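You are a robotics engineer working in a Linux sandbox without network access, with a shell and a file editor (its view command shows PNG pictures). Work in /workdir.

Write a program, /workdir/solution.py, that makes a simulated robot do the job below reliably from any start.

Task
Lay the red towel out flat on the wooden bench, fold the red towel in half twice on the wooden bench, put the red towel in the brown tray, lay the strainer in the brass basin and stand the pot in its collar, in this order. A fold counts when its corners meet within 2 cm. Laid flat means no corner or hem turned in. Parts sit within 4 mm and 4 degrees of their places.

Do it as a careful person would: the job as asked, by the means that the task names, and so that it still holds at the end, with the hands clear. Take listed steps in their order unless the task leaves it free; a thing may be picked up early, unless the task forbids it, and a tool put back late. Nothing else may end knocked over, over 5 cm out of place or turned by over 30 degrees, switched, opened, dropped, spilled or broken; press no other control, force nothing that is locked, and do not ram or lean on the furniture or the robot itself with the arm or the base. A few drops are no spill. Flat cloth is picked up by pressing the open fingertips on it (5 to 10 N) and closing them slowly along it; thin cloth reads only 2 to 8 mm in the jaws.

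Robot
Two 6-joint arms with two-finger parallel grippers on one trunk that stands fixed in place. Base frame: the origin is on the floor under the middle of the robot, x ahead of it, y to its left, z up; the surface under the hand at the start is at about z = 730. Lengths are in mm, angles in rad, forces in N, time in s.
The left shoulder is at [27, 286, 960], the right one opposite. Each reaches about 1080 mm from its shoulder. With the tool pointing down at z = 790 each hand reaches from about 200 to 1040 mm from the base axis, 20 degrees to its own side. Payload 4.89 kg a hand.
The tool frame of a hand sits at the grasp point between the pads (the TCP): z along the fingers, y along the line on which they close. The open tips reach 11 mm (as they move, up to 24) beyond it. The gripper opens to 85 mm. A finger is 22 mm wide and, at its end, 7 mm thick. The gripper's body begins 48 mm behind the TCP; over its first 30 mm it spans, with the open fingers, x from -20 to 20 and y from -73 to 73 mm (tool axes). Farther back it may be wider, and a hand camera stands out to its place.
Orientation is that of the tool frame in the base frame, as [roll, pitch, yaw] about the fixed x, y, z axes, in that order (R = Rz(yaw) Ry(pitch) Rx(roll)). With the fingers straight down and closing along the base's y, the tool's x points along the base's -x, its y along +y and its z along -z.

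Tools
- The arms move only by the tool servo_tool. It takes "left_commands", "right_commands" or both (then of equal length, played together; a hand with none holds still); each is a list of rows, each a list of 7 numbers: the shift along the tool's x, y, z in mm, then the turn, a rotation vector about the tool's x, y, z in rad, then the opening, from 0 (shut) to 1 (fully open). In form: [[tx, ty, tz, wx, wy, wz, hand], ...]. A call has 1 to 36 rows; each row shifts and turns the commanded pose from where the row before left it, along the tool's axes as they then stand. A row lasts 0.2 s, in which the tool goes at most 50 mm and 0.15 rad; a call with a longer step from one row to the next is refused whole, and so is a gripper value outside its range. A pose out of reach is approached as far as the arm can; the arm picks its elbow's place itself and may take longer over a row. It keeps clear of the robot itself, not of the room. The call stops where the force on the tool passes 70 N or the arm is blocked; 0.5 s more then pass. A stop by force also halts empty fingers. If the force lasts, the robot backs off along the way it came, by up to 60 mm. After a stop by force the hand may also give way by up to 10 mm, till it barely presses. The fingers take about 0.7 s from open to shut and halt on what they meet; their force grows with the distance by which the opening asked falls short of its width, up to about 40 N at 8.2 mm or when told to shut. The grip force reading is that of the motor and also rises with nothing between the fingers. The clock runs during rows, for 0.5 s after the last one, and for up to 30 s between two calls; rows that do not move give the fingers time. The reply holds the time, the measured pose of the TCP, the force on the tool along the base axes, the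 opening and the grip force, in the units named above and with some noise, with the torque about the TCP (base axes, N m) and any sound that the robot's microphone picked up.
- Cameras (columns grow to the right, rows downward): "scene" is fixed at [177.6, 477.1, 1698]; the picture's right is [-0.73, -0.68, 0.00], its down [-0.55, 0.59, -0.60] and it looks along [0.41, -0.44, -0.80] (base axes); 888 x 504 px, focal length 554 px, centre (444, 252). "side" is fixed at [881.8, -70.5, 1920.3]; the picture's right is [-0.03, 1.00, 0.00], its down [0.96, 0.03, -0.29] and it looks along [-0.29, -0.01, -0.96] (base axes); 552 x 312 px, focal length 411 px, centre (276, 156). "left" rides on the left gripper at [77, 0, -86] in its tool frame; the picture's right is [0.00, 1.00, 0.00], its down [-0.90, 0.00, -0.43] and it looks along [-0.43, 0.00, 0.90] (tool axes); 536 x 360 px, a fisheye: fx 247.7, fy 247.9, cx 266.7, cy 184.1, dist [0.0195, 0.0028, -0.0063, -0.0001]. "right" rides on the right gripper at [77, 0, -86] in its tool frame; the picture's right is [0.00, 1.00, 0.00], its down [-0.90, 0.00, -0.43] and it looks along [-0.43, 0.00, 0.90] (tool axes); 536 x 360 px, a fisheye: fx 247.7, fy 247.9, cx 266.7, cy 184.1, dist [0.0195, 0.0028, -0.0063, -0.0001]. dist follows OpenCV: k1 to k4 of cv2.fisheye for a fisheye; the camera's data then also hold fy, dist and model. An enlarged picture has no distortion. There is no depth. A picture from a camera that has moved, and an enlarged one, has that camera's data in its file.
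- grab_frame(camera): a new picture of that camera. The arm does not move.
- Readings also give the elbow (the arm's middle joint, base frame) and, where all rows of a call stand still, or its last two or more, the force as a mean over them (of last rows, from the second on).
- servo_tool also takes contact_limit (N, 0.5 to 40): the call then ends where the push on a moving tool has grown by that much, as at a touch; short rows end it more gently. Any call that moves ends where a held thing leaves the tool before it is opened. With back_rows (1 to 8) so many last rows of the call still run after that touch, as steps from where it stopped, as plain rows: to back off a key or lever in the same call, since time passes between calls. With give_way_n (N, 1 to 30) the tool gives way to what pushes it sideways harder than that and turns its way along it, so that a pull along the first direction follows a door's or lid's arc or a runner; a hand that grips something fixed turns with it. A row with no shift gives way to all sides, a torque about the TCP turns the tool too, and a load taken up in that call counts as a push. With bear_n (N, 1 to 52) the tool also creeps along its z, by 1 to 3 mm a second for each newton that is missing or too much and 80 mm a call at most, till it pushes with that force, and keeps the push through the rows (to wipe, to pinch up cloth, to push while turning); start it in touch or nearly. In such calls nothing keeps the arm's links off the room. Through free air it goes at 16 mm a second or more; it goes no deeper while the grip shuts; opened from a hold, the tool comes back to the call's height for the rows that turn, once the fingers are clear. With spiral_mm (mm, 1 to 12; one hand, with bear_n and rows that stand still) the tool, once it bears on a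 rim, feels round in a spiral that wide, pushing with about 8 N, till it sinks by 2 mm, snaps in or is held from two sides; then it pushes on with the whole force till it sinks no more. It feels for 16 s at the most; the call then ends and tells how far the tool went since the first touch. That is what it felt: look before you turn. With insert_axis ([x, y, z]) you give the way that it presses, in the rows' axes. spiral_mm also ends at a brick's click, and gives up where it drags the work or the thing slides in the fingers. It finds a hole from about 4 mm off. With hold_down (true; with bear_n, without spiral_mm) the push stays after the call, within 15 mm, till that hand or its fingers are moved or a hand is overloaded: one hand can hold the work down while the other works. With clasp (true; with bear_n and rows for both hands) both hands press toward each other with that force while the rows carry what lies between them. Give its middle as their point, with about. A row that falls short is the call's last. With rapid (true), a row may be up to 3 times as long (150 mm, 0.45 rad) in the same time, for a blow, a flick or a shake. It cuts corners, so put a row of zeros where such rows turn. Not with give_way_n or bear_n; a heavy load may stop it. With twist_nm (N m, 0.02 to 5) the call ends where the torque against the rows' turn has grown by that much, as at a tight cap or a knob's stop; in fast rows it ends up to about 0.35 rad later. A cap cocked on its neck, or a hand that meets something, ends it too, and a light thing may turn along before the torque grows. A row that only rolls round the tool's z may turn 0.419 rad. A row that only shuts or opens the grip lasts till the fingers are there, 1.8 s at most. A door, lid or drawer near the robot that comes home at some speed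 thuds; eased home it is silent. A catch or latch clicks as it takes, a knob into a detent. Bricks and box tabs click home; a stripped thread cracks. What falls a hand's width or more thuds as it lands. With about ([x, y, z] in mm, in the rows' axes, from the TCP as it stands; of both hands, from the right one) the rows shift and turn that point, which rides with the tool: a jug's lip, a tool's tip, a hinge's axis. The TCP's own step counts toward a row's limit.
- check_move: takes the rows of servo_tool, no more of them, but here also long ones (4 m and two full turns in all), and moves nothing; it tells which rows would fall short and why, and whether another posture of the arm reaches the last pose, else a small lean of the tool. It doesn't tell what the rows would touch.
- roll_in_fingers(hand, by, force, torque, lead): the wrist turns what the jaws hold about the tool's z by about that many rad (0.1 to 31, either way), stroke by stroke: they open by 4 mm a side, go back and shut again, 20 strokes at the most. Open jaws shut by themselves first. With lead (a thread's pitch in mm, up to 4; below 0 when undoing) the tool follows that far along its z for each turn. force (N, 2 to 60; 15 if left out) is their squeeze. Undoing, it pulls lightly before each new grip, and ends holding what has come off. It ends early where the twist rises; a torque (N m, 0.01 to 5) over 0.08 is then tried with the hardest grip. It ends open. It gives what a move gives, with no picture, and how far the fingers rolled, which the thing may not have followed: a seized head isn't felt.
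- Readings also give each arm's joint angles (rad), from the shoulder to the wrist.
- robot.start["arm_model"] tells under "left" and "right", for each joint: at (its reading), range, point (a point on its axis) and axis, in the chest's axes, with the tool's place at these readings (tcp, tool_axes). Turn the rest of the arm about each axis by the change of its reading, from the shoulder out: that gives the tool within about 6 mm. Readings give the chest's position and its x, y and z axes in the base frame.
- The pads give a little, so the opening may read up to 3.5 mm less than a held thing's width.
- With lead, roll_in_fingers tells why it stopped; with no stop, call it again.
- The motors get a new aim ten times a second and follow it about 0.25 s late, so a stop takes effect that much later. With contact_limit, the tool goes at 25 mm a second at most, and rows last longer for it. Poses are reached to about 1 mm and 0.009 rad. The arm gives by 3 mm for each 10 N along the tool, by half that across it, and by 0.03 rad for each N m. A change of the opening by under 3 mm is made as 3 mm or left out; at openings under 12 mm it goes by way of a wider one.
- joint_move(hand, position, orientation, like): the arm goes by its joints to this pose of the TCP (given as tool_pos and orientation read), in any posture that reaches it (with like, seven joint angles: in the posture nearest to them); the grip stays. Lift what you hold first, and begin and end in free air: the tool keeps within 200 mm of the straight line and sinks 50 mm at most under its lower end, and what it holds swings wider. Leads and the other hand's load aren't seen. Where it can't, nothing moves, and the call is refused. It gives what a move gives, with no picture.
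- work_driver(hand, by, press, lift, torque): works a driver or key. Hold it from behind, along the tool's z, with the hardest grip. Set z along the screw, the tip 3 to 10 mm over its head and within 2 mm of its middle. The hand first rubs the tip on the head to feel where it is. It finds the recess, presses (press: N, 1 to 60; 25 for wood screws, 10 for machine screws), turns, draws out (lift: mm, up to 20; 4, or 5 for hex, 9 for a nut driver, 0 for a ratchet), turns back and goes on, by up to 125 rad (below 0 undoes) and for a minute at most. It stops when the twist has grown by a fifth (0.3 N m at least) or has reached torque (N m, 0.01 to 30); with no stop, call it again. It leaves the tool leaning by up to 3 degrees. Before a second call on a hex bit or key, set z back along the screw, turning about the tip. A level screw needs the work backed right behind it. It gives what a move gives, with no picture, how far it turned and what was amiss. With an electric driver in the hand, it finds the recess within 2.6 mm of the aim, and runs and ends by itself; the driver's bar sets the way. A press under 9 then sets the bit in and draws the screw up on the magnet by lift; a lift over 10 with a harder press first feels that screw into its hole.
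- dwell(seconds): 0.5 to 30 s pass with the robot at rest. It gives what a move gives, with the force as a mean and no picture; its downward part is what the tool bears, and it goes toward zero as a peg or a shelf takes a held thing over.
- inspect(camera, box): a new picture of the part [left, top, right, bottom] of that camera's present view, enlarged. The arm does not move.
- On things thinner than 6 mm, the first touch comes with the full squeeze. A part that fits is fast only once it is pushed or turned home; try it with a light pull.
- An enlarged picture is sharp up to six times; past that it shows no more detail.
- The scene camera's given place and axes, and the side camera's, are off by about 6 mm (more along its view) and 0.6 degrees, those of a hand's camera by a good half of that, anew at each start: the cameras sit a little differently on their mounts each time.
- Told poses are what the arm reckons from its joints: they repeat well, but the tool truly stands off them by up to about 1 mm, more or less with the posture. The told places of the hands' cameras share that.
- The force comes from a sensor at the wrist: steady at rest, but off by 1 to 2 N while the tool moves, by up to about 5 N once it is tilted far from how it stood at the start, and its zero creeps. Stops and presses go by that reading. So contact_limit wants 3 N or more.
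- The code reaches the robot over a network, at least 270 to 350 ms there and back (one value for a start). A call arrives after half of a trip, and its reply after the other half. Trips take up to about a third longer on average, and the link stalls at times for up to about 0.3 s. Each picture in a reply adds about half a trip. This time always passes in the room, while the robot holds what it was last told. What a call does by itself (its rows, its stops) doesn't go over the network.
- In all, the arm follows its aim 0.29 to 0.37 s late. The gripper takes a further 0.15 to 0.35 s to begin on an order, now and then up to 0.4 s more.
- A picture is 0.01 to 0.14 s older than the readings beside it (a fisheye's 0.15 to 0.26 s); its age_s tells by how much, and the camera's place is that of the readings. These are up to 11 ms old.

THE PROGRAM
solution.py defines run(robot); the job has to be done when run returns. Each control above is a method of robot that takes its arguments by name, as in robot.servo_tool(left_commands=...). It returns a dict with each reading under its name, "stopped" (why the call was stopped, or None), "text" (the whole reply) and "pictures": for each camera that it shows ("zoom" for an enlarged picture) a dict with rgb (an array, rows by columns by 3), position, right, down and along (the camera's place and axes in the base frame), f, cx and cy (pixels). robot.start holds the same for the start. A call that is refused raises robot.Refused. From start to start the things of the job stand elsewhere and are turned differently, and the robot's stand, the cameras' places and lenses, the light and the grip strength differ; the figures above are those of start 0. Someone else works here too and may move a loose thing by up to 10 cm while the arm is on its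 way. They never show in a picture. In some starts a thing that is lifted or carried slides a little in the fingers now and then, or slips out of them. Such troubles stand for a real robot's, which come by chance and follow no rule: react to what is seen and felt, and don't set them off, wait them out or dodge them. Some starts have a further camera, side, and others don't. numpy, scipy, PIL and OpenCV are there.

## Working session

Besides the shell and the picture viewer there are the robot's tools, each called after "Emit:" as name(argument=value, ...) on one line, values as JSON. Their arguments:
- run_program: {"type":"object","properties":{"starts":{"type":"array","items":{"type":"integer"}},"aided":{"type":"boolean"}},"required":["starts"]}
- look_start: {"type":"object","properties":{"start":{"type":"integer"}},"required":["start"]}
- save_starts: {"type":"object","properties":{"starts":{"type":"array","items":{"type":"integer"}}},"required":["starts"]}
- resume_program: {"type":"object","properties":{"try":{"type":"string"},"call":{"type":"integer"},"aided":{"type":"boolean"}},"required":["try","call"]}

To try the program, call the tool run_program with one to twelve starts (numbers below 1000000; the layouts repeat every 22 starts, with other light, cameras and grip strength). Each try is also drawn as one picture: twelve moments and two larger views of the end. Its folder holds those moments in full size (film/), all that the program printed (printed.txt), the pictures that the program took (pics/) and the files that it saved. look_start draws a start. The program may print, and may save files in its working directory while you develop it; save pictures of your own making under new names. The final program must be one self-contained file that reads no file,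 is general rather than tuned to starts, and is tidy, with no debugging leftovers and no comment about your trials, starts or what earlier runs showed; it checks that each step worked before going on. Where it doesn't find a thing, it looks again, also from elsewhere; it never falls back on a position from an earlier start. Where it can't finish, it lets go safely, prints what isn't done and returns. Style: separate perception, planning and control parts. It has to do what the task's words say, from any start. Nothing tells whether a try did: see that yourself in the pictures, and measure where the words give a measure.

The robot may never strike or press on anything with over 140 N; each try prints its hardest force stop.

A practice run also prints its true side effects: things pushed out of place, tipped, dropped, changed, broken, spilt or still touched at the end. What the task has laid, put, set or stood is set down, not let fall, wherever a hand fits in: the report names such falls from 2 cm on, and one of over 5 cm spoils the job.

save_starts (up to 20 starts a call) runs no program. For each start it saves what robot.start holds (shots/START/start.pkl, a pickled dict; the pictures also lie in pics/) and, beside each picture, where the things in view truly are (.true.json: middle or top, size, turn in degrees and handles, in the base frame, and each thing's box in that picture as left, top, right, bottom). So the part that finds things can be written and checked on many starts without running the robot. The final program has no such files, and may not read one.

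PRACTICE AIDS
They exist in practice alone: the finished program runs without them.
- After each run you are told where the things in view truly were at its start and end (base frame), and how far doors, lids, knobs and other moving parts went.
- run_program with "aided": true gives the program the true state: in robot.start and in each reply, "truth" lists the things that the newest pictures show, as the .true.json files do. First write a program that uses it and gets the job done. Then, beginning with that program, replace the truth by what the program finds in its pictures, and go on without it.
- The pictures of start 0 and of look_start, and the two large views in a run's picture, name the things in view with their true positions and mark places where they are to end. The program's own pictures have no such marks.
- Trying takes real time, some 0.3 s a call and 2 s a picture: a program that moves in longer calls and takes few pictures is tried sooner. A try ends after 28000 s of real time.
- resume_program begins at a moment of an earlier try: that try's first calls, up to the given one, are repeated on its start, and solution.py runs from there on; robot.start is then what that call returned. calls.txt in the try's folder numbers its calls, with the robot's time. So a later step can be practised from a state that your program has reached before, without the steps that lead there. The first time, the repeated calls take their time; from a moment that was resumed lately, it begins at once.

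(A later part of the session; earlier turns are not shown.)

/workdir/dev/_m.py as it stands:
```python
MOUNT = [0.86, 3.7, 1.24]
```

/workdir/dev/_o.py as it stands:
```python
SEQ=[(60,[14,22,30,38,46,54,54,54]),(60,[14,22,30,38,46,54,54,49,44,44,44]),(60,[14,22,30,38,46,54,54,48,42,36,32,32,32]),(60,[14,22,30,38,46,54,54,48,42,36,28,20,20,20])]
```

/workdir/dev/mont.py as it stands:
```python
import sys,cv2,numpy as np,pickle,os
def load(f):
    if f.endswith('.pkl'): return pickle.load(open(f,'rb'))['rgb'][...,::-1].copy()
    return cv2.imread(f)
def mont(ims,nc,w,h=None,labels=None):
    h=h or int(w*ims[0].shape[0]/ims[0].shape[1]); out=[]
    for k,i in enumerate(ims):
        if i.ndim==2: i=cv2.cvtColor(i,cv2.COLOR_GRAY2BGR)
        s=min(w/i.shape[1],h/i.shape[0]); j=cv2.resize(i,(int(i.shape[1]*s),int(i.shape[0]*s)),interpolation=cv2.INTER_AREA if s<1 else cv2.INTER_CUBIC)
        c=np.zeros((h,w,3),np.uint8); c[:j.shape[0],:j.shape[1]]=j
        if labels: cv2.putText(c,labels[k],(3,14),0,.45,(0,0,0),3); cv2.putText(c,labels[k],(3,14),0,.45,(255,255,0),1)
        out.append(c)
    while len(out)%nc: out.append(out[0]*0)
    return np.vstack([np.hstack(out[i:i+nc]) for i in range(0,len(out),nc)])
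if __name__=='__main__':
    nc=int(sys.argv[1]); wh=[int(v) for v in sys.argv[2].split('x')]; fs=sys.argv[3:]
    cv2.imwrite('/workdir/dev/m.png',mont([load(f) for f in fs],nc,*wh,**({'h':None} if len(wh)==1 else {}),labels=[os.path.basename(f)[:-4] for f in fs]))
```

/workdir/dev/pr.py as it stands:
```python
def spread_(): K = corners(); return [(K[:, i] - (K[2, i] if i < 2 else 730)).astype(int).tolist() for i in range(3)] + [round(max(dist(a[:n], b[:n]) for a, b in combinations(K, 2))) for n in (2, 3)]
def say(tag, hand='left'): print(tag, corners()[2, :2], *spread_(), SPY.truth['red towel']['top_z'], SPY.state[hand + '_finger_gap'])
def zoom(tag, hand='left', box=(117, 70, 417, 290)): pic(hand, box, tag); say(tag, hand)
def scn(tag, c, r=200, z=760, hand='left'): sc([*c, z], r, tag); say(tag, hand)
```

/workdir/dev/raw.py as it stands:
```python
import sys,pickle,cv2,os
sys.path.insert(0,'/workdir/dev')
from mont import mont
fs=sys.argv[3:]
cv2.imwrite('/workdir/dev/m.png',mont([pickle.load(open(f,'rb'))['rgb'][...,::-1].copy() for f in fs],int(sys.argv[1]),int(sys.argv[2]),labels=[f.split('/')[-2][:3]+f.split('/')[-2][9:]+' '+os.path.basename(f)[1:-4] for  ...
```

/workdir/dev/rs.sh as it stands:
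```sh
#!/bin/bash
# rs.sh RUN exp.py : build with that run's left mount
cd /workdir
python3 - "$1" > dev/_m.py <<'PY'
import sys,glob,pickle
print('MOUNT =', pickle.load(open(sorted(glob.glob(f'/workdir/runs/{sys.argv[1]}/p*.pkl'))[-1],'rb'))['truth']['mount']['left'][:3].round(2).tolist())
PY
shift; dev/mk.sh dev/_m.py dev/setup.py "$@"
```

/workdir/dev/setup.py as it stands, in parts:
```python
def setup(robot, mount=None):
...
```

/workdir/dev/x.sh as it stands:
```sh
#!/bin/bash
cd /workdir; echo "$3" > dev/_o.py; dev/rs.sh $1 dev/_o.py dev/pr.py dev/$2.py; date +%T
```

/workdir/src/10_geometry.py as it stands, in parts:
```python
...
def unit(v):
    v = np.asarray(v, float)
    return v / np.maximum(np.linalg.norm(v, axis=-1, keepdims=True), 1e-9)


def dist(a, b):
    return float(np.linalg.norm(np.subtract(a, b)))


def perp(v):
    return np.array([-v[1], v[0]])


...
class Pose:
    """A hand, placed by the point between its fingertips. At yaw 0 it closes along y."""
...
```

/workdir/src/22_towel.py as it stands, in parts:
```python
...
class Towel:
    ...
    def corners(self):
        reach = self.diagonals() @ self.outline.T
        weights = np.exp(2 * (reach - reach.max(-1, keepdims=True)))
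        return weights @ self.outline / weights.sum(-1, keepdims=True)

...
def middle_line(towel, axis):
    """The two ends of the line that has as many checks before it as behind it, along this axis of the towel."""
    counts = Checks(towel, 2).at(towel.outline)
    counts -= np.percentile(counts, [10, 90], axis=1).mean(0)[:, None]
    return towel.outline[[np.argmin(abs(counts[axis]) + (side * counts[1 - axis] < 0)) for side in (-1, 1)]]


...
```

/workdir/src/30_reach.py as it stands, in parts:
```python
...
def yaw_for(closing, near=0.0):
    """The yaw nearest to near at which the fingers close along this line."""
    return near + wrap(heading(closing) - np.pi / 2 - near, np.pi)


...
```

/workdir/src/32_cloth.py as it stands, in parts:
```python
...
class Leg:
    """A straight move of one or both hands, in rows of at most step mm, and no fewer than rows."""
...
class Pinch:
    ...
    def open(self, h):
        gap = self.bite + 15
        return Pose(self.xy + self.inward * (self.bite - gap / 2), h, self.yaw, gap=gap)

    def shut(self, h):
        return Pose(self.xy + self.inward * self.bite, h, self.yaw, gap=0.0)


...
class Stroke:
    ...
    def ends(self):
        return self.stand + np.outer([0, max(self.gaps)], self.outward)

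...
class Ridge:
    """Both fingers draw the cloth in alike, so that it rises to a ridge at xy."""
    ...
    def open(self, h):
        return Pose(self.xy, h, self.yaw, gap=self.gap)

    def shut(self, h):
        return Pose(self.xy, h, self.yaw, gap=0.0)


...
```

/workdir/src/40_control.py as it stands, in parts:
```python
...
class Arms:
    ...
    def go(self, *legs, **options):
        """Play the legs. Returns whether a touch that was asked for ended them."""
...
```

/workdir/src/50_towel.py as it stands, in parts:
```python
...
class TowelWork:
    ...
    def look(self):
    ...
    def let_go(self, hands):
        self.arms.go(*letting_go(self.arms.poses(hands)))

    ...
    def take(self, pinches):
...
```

```bash
cd /workdir && python3 - <<'EOF'
import re,glob,numpy as np
for d in sorted(glob.glob('runs/084_*')):
    for l in open(d+'/log.txt'):
        if l.startswith('pic') and '[[' in l:
            last=np.array(eval(l[l.index('[['):l.index(']]')+2]))-[0,0,730]; tag=l.split()[2]
            if tag in('hang1','f1'): K=last[idx]; print('',tag,(K[0]-K[1]).tolist(),(K[3]-K[2]).tolist(),end='')
            if tag in('took2',): K=last[idx]; print('',tag,(K[0]-K[1]).tolist(),(K[3]-K[2]).tolist(),end='')
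            if tag=='hang2': K=last[idx]; print('\n      hang2 x',(K[:,0]-P[0]).astype(int).tolist(),'y',(K[:,1]-P[1]).astype(int).tolist(),'z',K[:,2].tolist(),end='')
        if l.startswith('  [') and ' r [' in l: P=eval(re.findall(r'r (\[[^\]]*\]) F',l)[0])
        if l.startswith('ST pre1'):
            K=last; c=K[:,:2]-K[:,:2].mean(0); idx=[np.argmax(c@s) for s in ([-1,-1],[1,-1],[1,1],[-1,1])]; K=K[idx][:,:2]
            u=K[2]+K[3]-K[0]-K[1]; u=u/np.linalg.norm(u); print('\n'+d[-3:],'flat skew %.0f %.0f'%((K[0]-K[1])@u,(K[3]-K[2])@u),end='')
EOF
```

```text
154 flat skew 17 11 hang1 [-11, 11, 8] [-12, 6, -4] f1 [6, 13, 4] [-6, 4, 4] took2 [6, 13, 4] [-4, 2, 3]
      hang2 x [-54, -58, -60, -69] y [-23, -7, 5, 17] z [36, 19, 28, 28]
155 flat skew -6 -23 hang1 [-35, -6, 5] [-23, -20, 9] f1 [2, -3, 12] [8, -17, 17] took2 [2, -4, 11] [8, -23, 17]
      hang2 x [-60, -66, -39, -32] y [-8, 12, 16, 35] z [21, 25, 2, 36]
156 flat skew 14 8 hang1 [3, 10, 6] [-45, -1, 6] f1 [7, 11, -1] [-2, 1, 22] took2 [6, 12, -2] [-2, 0, 22]
      hang2 x [-40, -47, -57, -73] y [-36, -34, -20, 21] z [39, 19, 33, 34]
159 flat skew -4 1 hang1 [-36, 0, -11] [-5, 5, -2] f1 [-2, 9, 8] [-12, 8, 0] took2 [-4, 10, 10] [-12, 9, -1]
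      hang2 x [-57, -49, -53, -65] y [-23, -5, 2, -4] z [33, 23, 24, 24]
161 flat skew 16 5 hang1 [-28, 10, 2] [3, 7, -1] f1 [2, 12, 21] [-4, 9, -3] took2 [3, 16, 20] [-3, 9, -2]
      hang2 x [-47, -76, -62, -69] y [-41, -13, 3, 2] z [35, 26, 31, 30]
163 flat skew 4 4 hang1 [-3, 3, 4] [-12, 4, 2] f1 [-2, 3, -1] [-1, 0, 7] took2 [1, 5, -3] [0, -1, 8]
      hang2 x [-48, -49, -70, -74] y [-23, -27, 7, 16] z [28, 17, 30, 34]
164 flat skew -4 -1 hang1 [-1, 1, 1] [-10, 6, -1] f1 [-1, 1, 2] [-2, 5, 7] took2 [-1, 0, 2] [-13, -15, 4]
      hang2 x [-63, -60, -50, -59] y [-18, -18, 2, 15] z [26, 22, 30, 65]
164 flat skew 7 1 hang1 [-18, 7, 4] [-26, 6, 4] f1 [3, 10, 17] [2, 4, 15] took2 [3, 10, 17] [2, 4, 16]
      hang2 x [-41, -41, -49, -52] y [-37, -21, -4, 11] z [37, 24, 32, 29]
166 flat skew 5 1 hang1 [1, 2, 3] [-7, 9, -7] f1 [-3, 5, -4] [-25, 14, -1] took2 [-2, 5, -4] [-26, 15, 0]
      hang2 x [-50, -51, -41, -62] y [-9, -22, 17, 25] z [28, 18, 37, 29]
168 flat skew -3 -4 hang1 [-3, -2, 1] [-7, 3, 0]
173 flat skew 13 -15 hang1 [-4, 7, -1] [-15, -7, -3] f1 [-2, 7, 4] [-6, -21, 17] took2 [-2, 7, 3] [-6, -21, 17]
      hang2 x [-60, -58, -48, -64] y [-14, -12, 18, 38] z [30, 22, 23, 41]
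175 flat skew -9 -19 hang1 [-7, -5, 1] [-35, -16, 10] f1 [1, -2, 6] [10, -14, -1] took2 [2, -2, 7] [11, -14, -1]
      hang2 x [-62, -57, -62, -48] y [-23, -16, 0, 22] z [26, 26, 24, 40]
```

```bash
cd /workdir && cat dev/calls.sh; grep -n -B1 "^pic.*f[12] " runs/084_start163/log.txt | cut -c1-100; awk '$2>270' runs/084_start163/calls.txt | tr '\n' ';'
```

```text
#!/bin/bash
# picture number -> call number
for d in "$@"; do echo -n "$d: "; paste -d= <(ls /workdir/runs/$d/p*.pkl | xargs -n1 basename | sed 's/.pkl//;s/^p0*//') <(grep -E 'inspect|grab_frame' /workdir/runs/$d/calls.txt | awk '{print $1}') | tr '\n' ' '; echo; done
121-  [722] t=294.9 l [636.0, 27.2, 406.1] F[0.2, -0.1, -0.4] g85.3 r [520.5, -430.1, 262.1] F[-0.2,
122:pic 23 f1 [[494, 236, 738], [485, -172, 739], [487, -175, 740], [495, 236, 731]] 0.5 744.0
--
136-  [831] t=327.2 l [520.4, 510.1, 261.0] F[1.0, -0.4, 0.1] g85.3 r [516.1, -228.8, 405.0] F[0.4, 
137:pic 26 f2 [[374, -125, 740], [408, -159, 731], [386, -110, 731], [374, -124, 736]] 0.26 753.0
88 278.5 s servo_tool;89 278.8 s grab_frame;90 284.7 s servo_tool;91 285.0 s inspect;92 288.7 s servo_tool;93 290.6 s servo_tool;94 294.9 s servo_tool;95 295.2 s inspect;96 300.1 s servo_tool;97 302.3 s servo_tool;98 312.5 s servo_tool;99 312.8 s grab_frame;100 317.9 s servo_tool;101 318.2 s inspect;102 322.7 s servo_tool;103 324.7 s servo_tool;104 327.2 s servo_tool;105 327.5 s inspect;106 328.5 s inspect;107 331.2 s servo_tool;108 331.5 s grab_frame;109 335.9 s servo_tool;110 338.2 s servo_tool;111 341.5 s servo_tool;112 349.3 s servo_tool;113 351.3 s servo_tool;114 353.4 s servo_tool;115 353.7 s grab_frame;116 357.1 s servo_tool;117 357.3 s inspect;118 358.5 s inspect;
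```

```bash
cd /workdir && cat >> dev/pr.py <<'EOF'
IDX = [0, 1, 2, 3]
def order():
    global IDX
    K = corners(); r = sorted(np.argsort(K[:, 1])[:2], key=lambda k: -K[k, 2]); l = sorted(np.argsort(K[:, 1])[2:], key=lambda k: K[k, 2]); IDX = r + l
def spread_(): K = corners()[IDX]; return [(K[:, i] - (K[2, i] if i < 2 else 730)).astype(int).tolist() for i in range(3)] + [round(max(dist(a[:n], b[:n]) for a, b in combinations(K, 2))) for n in (2, 3)]
EOF
cat > dev/e54.py <<'EOF'
def run(robot):
    global IDX; IDX = ORDER
    w = setup(robot, MOUNT); a = w.arms; t = w.look(); ends = middle_line(t, 1); along = unit(ends[1] - ends[0]); H = 'right'
    pin = Ridge(ends[0] + S * along, yaw_for(perp(along), 0), GAP, 22); edge = w.bench.low[0]
    w.take({H: pin}); drop = (412 - GAP) / 2; a.go(Leg({H: pin.shut(drop + 40)}, step=20))
    for v in VARS:
        c, way, yaw = (np.array([edge, -120]), np.array([1., 0]), np.pi / 2) if v == 'edge' else (np.array([470., -100]), np.array([0, -1.]), 0)
        P = lambda ahead, h, lean=0: {H: Pose(c + ahead * way, h, yaw, -lean * way, 0.0)}
        if v == 'edge':
            a.go(Leg(P(-35, drop + 40, .3), step=22), Leg(P(-35, 60, .3), step=25), Leg(P(-35, 60, .3), rows=3)); scn('hang', c, 130, 730, H)
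            a.go(Leg(P(40, 45, .6), step=15), Leg(P(drop + 30, 25, .6), step=18), Leg(P(drop + 50, 14, .6), step=10))
        else:
            a.go(Leg(P(-220, drop + 35), step=22), Leg(P(-220, drop + 35), rows=5)); scn('hang', c - 220 * way, 130, 830, H)
            if v == 'shallow': a.go(Leg(P(-190, drop + 15), step=18), Leg(P(40, drop - 45), step=25))
            if v == 'fast': a.go(Leg(P(-160, drop + 15), step=40), Leg(P(40, drop - 45), step=48))
            a.go(Leg(P(drop - 20, 22, .6), step=16), Leg(P(drop, 14, .6), step=10))
        scn('== ' + v, c + 70 * way, 130, 750, H)
        if v != VARS[-1]: a.go(Leg(P(80, drop - 30), step=20), Leg(P(50, drop + 40), step=20))
    w.let_go([H]); a.go(w.parked); scn('free', c + 90 * way, 130, 750, H)
EOF
dev/x.sh 084_start163 e54 "GAP=76;S=38;VARS=['edge','fast','shallow'];ORDER=[1,2,3,0]"
```

```text
11:22:53
```

Emit:
resume_program(try="084_start163", call=95, aided=true)

```text
start 163: the program ran to its end; ended at 365 s after 28 calls; force stops 0; side effects: none; picture: runs/087_start163/film.png
truly, at the start (base frame, mm): red towel middle [589.0, 153.0, 752.0], its own corners [[663.0, 59.0, 731.0], [564.0, 172.0, 733.0], [507.0, 108.0, 731.0], [686.0, 178.0, 731.0]], 20% lying open; wooden bench top [728.0, -270.0, 730.0], turned 90.0 degrees; towel tray top [451.0, -518.0, 735.0], turned -92.0 degrees; brass basin middle [705.0, -394.0, 755.0], turned -30.0 degrees; brass strainer middle [690.0, -613.0, 744.0], turned -91.0 degrees; brass water pot middle [826.0, -633.0, 783.0], turned -2.0 degrees; reed mat middle [728.0, -535.0, 732.0], turned -90.0 degrees; brown tray middle [451.0, -518.0, 741.0], turned -92.0 degrees
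truly, at the end (base frame, mm): red towel middle [497.0, -184.0, 734.0], its own corners [[427.0, -95.0, 744.0], [416.0, -104.0, 736.0], [415.0, -83.0, 731.0], [428.0, -90.0, 735.0]], 27% lying open; wooden bench top [728.0, -270.0, 730.0], turned 90.0 degrees; towel tray top [451.0, -518.0, 735.0], turned -92.0 degrees; brass basin middle [705.0, -394.0, 755.0], turned -30.0 degrees; brass strainer middle [690.0, -613.0, 744.0], turned -91.0 degrees; brass water pot middle [826.0, -633.0, 783.0], turned -2.0 degrees; brown tray middle [451.0, -518.0, 741.0], turned -92.0 degrees; reed mat middle [728.0, -535.0, 732.0], turned -90.0 degrees
hang [ 282. -165.] [30, 25, 0, -11] [-1, 0, 0, -7] [-110, -128, -114, -104] 41 44 813.0 3.1
== edge [ 353. -168.] [3, -12, 0, 3] [-8, -7, 0, -3] [6, 1, 9, 13] 16 20 773.0 3.1
hang [416. 129.] [-3, -16, 0, -5] [-15, -13, 0, 13] [30, 17, 29, 38] 28 35 961.0 3.1
== fast [415. -84.] [-12, -13, 0, -1] [-12, 8, 0, -4] [7, 1, 6, 14] 20 21 775.0 3.1
hang [413. 130.] [-6, -17, 0, -6] [-18, -12, 0, 14] [28, 13, 25, 36] 32 36 958.0 3.1
== shallow [415. -83.] [-12, -13, 0, -1] [-14, 7, 0, -5] [6, 1, 5, 14] 21 22 773.0 3.1
free [415. -83.] [-12, -13, 0, -1] [-14, 7, 0, -5] [6, 1, 5, 14] 21 22 753.0 85.3
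```

```bash
cd /workdir && python3 dev/raw.py 4 380 runs/087*/p00[2-9]*.pkl
```

```text
(no output)
```

View /workdir/dev/m.png

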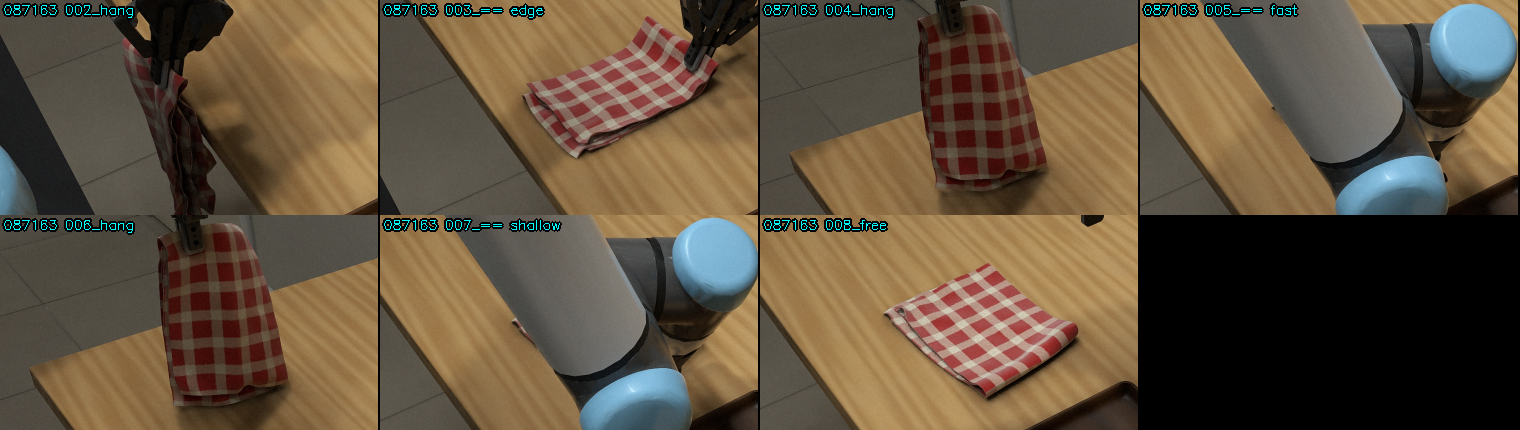

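```bash
cd /workdir && cat > dev/cen.py <<'EOF'
import re,glob,sys,numpy as np
for d in sys.argv[1:]:
    for l in open(d+'/log.txt'):
        if l.startswith('ST pre'):
            K=np.array(eval(l[l.index('[['):]))[:,:2].astype(float); n=l[6]
            if n=='1': c=K-K.mean(0); idx=[np.argmax(c@s) for s in ([-1,-1],[1,-1],[1,1],[-1,1])]
            K=K[idx]; u=K[2]+K[3]-K[0]-K[1]; L=np.linalg.norm(u)/2; u/=2*L; v=np.array([u[1],-u[0]])
        if l.startswith('GAP'):
            G=eval(l[4:])
            if n=='1': print('\n'+d[-3:],'f1 off L %.0f R %.0f'%((G[0][2]-(K[2]+K[3])/2)@v,(G[1][2]-(K[0]+K[1])/2)@v),'w %.0f %.0f'%((K[2]-K[3])@v,(K[1]-K[0])@v),end='')
            else: print('  f2 off top %.0f bottom %.0f'%((G[0][2]-(K[0]+K[3])/2)@u,(G[0][2]-(K[1]+K[2])/2)@u),'len %.0f %.0f'%((K[3]-K[0])@u,(K[2]-K[1])@u),end='')
        if l.startswith('ST hang2'): print('  hang',(np.array(eval(l[l.index('[['):]))[idx,2]-730).tolist(),end='')
print()
EOF
python3 dev/cen.py runs/084_*; dev/x.sh 084_start163 e54 "GAP=85;S=38;VARS=['fast'];ORDER=[1,2,3,0]"
```

```text
154 f1 off L 0 R -3 w 285 286  f2 off top -5 bottom 4 len 405 414  hang [36, 19, 28, 28]
155 f1 off L -5 R -1 w 283 290  f2 off top 8 bottom -2 len 402 416  hang [21, 25, 2, 36]
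156 f1 off L 1 R -5 w 294 285  f2 off top -4 bottom 2 len 402 413  hang [39, 19, 33, 34]
159 f1 off L 1 R 5 w 288 282  f2 off top -6 bottom 2 len 404 405  hang [33, 23, 24, 24]
161 f1 off L 0 R -2 w 280 285  f2 off top -6 bottom 4 len 405 408  hang [35, 26, 31, 30]
163 f1 off L -0 R -3 w 291 289  f2 off top -4 bottom -2 len 408 411  hang [28, 17, 30, 34]
164 f1 off L -4 R -3 w 280 292  f2 off top 2 bottom 5 len 412 408  hang [26, 22, 30, 65]
164 f1 off L -5 R -1 w 274 282  f2 off top -2 bottom 5 len 400 406  hang [37, 24, 32, 29]
166 f1 off L -1 R -2 w 281 293  f2 off top -0 bottom 8 len 402 395  hang [28, 18, 37, 29]
168 f1 off L -2 R -2 w 289 293
173 f1 off L 1 R -0 w 290 290  f2 off top 9 bottom 2 len 380 409  hang [30, 22, 23, 41]
175 f1 off L -9 R -5 w 281 285  f2 off top 8 bottom -1 len 400 412  hang [26, 26, 24, 40]
11:41:16
```

Emit:
resume_program(try="084_start163", call=95, aided=true)

```text
start 163: the program ran to its end; ended at 327 s after 17 calls; force stops 0; side effects: none; picture: runs/088_start163/film.png
truly, at the start (base frame, mm): red towel middle [589.0, 153.0, 752.0], its own corners [[663.0, 59.0, 731.0], [564.0, 172.0, 733.0], [507.0, 108.0, 731.0], [686.0, 178.0, 731.0]], 20% lying open; wooden bench top [728.0, -270.0, 730.0], turned 90.0 degrees; towel tray top [451.0, -518.0, 735.0], turned -92.0 degrees; brass basin middle [705.0, -394.0, 755.0], turned -30.0 degrees; brass strainer middle [690.0, -613.0, 744.0], turned -91.0 degrees; brass water pot middle [826.0, -633.0, 783.0], turned -2.0 degrees; reed mat middle [728.0, -535.0, 732.0], turned -90.0 degrees; brown tray middle [451.0, -518.0, 741.0], turned -92.0 degrees
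truly, at the end (base frame, mm): red towel middle [497.0, -188.0, 735.0], its own corners [[423.0, -93.0, 748.0], [417.0, -115.0, 741.0], [426.0, -93.0, 731.0], [422.0, -89.0, 737.0]], 26% lying open; wooden bench top [728.0, -270.0, 730.0], turned 90.0 degrees; towel tray top [451.0, -518.0, 735.0], turned -92.0 degrees; brass basin middle [705.0, -394.0, 755.0], turned -30.0 degrees; brass strainer middle [690.0, -613.0, 744.0], turned -91.0 degrees; brass water pot middle [826.0, -633.0, 783.0], turned -2.0 degrees; brown tray middle [451.0, -518.0, 741.0], turned -92.0 degrees; reed mat middle [728.0, -535.0, 732.0], turned -90.0 degrees
hang [425. 117.] [-2, -1, 0, -3] [-18, -22, 0, 11] [42, 27, 24, 32] 33 33 959.0 4.4
== fast [426. -93.] [-5, 4, 0, 0] [-25, -3, 0, -4] [11, 1, 7, 18] 25 26 770.0 4.4
free [426. -93.] [-5, 4, 0, 1] [-26, -4, 0, -4] [11, 1, 7, 18] 26 27 752.0 85.3
```

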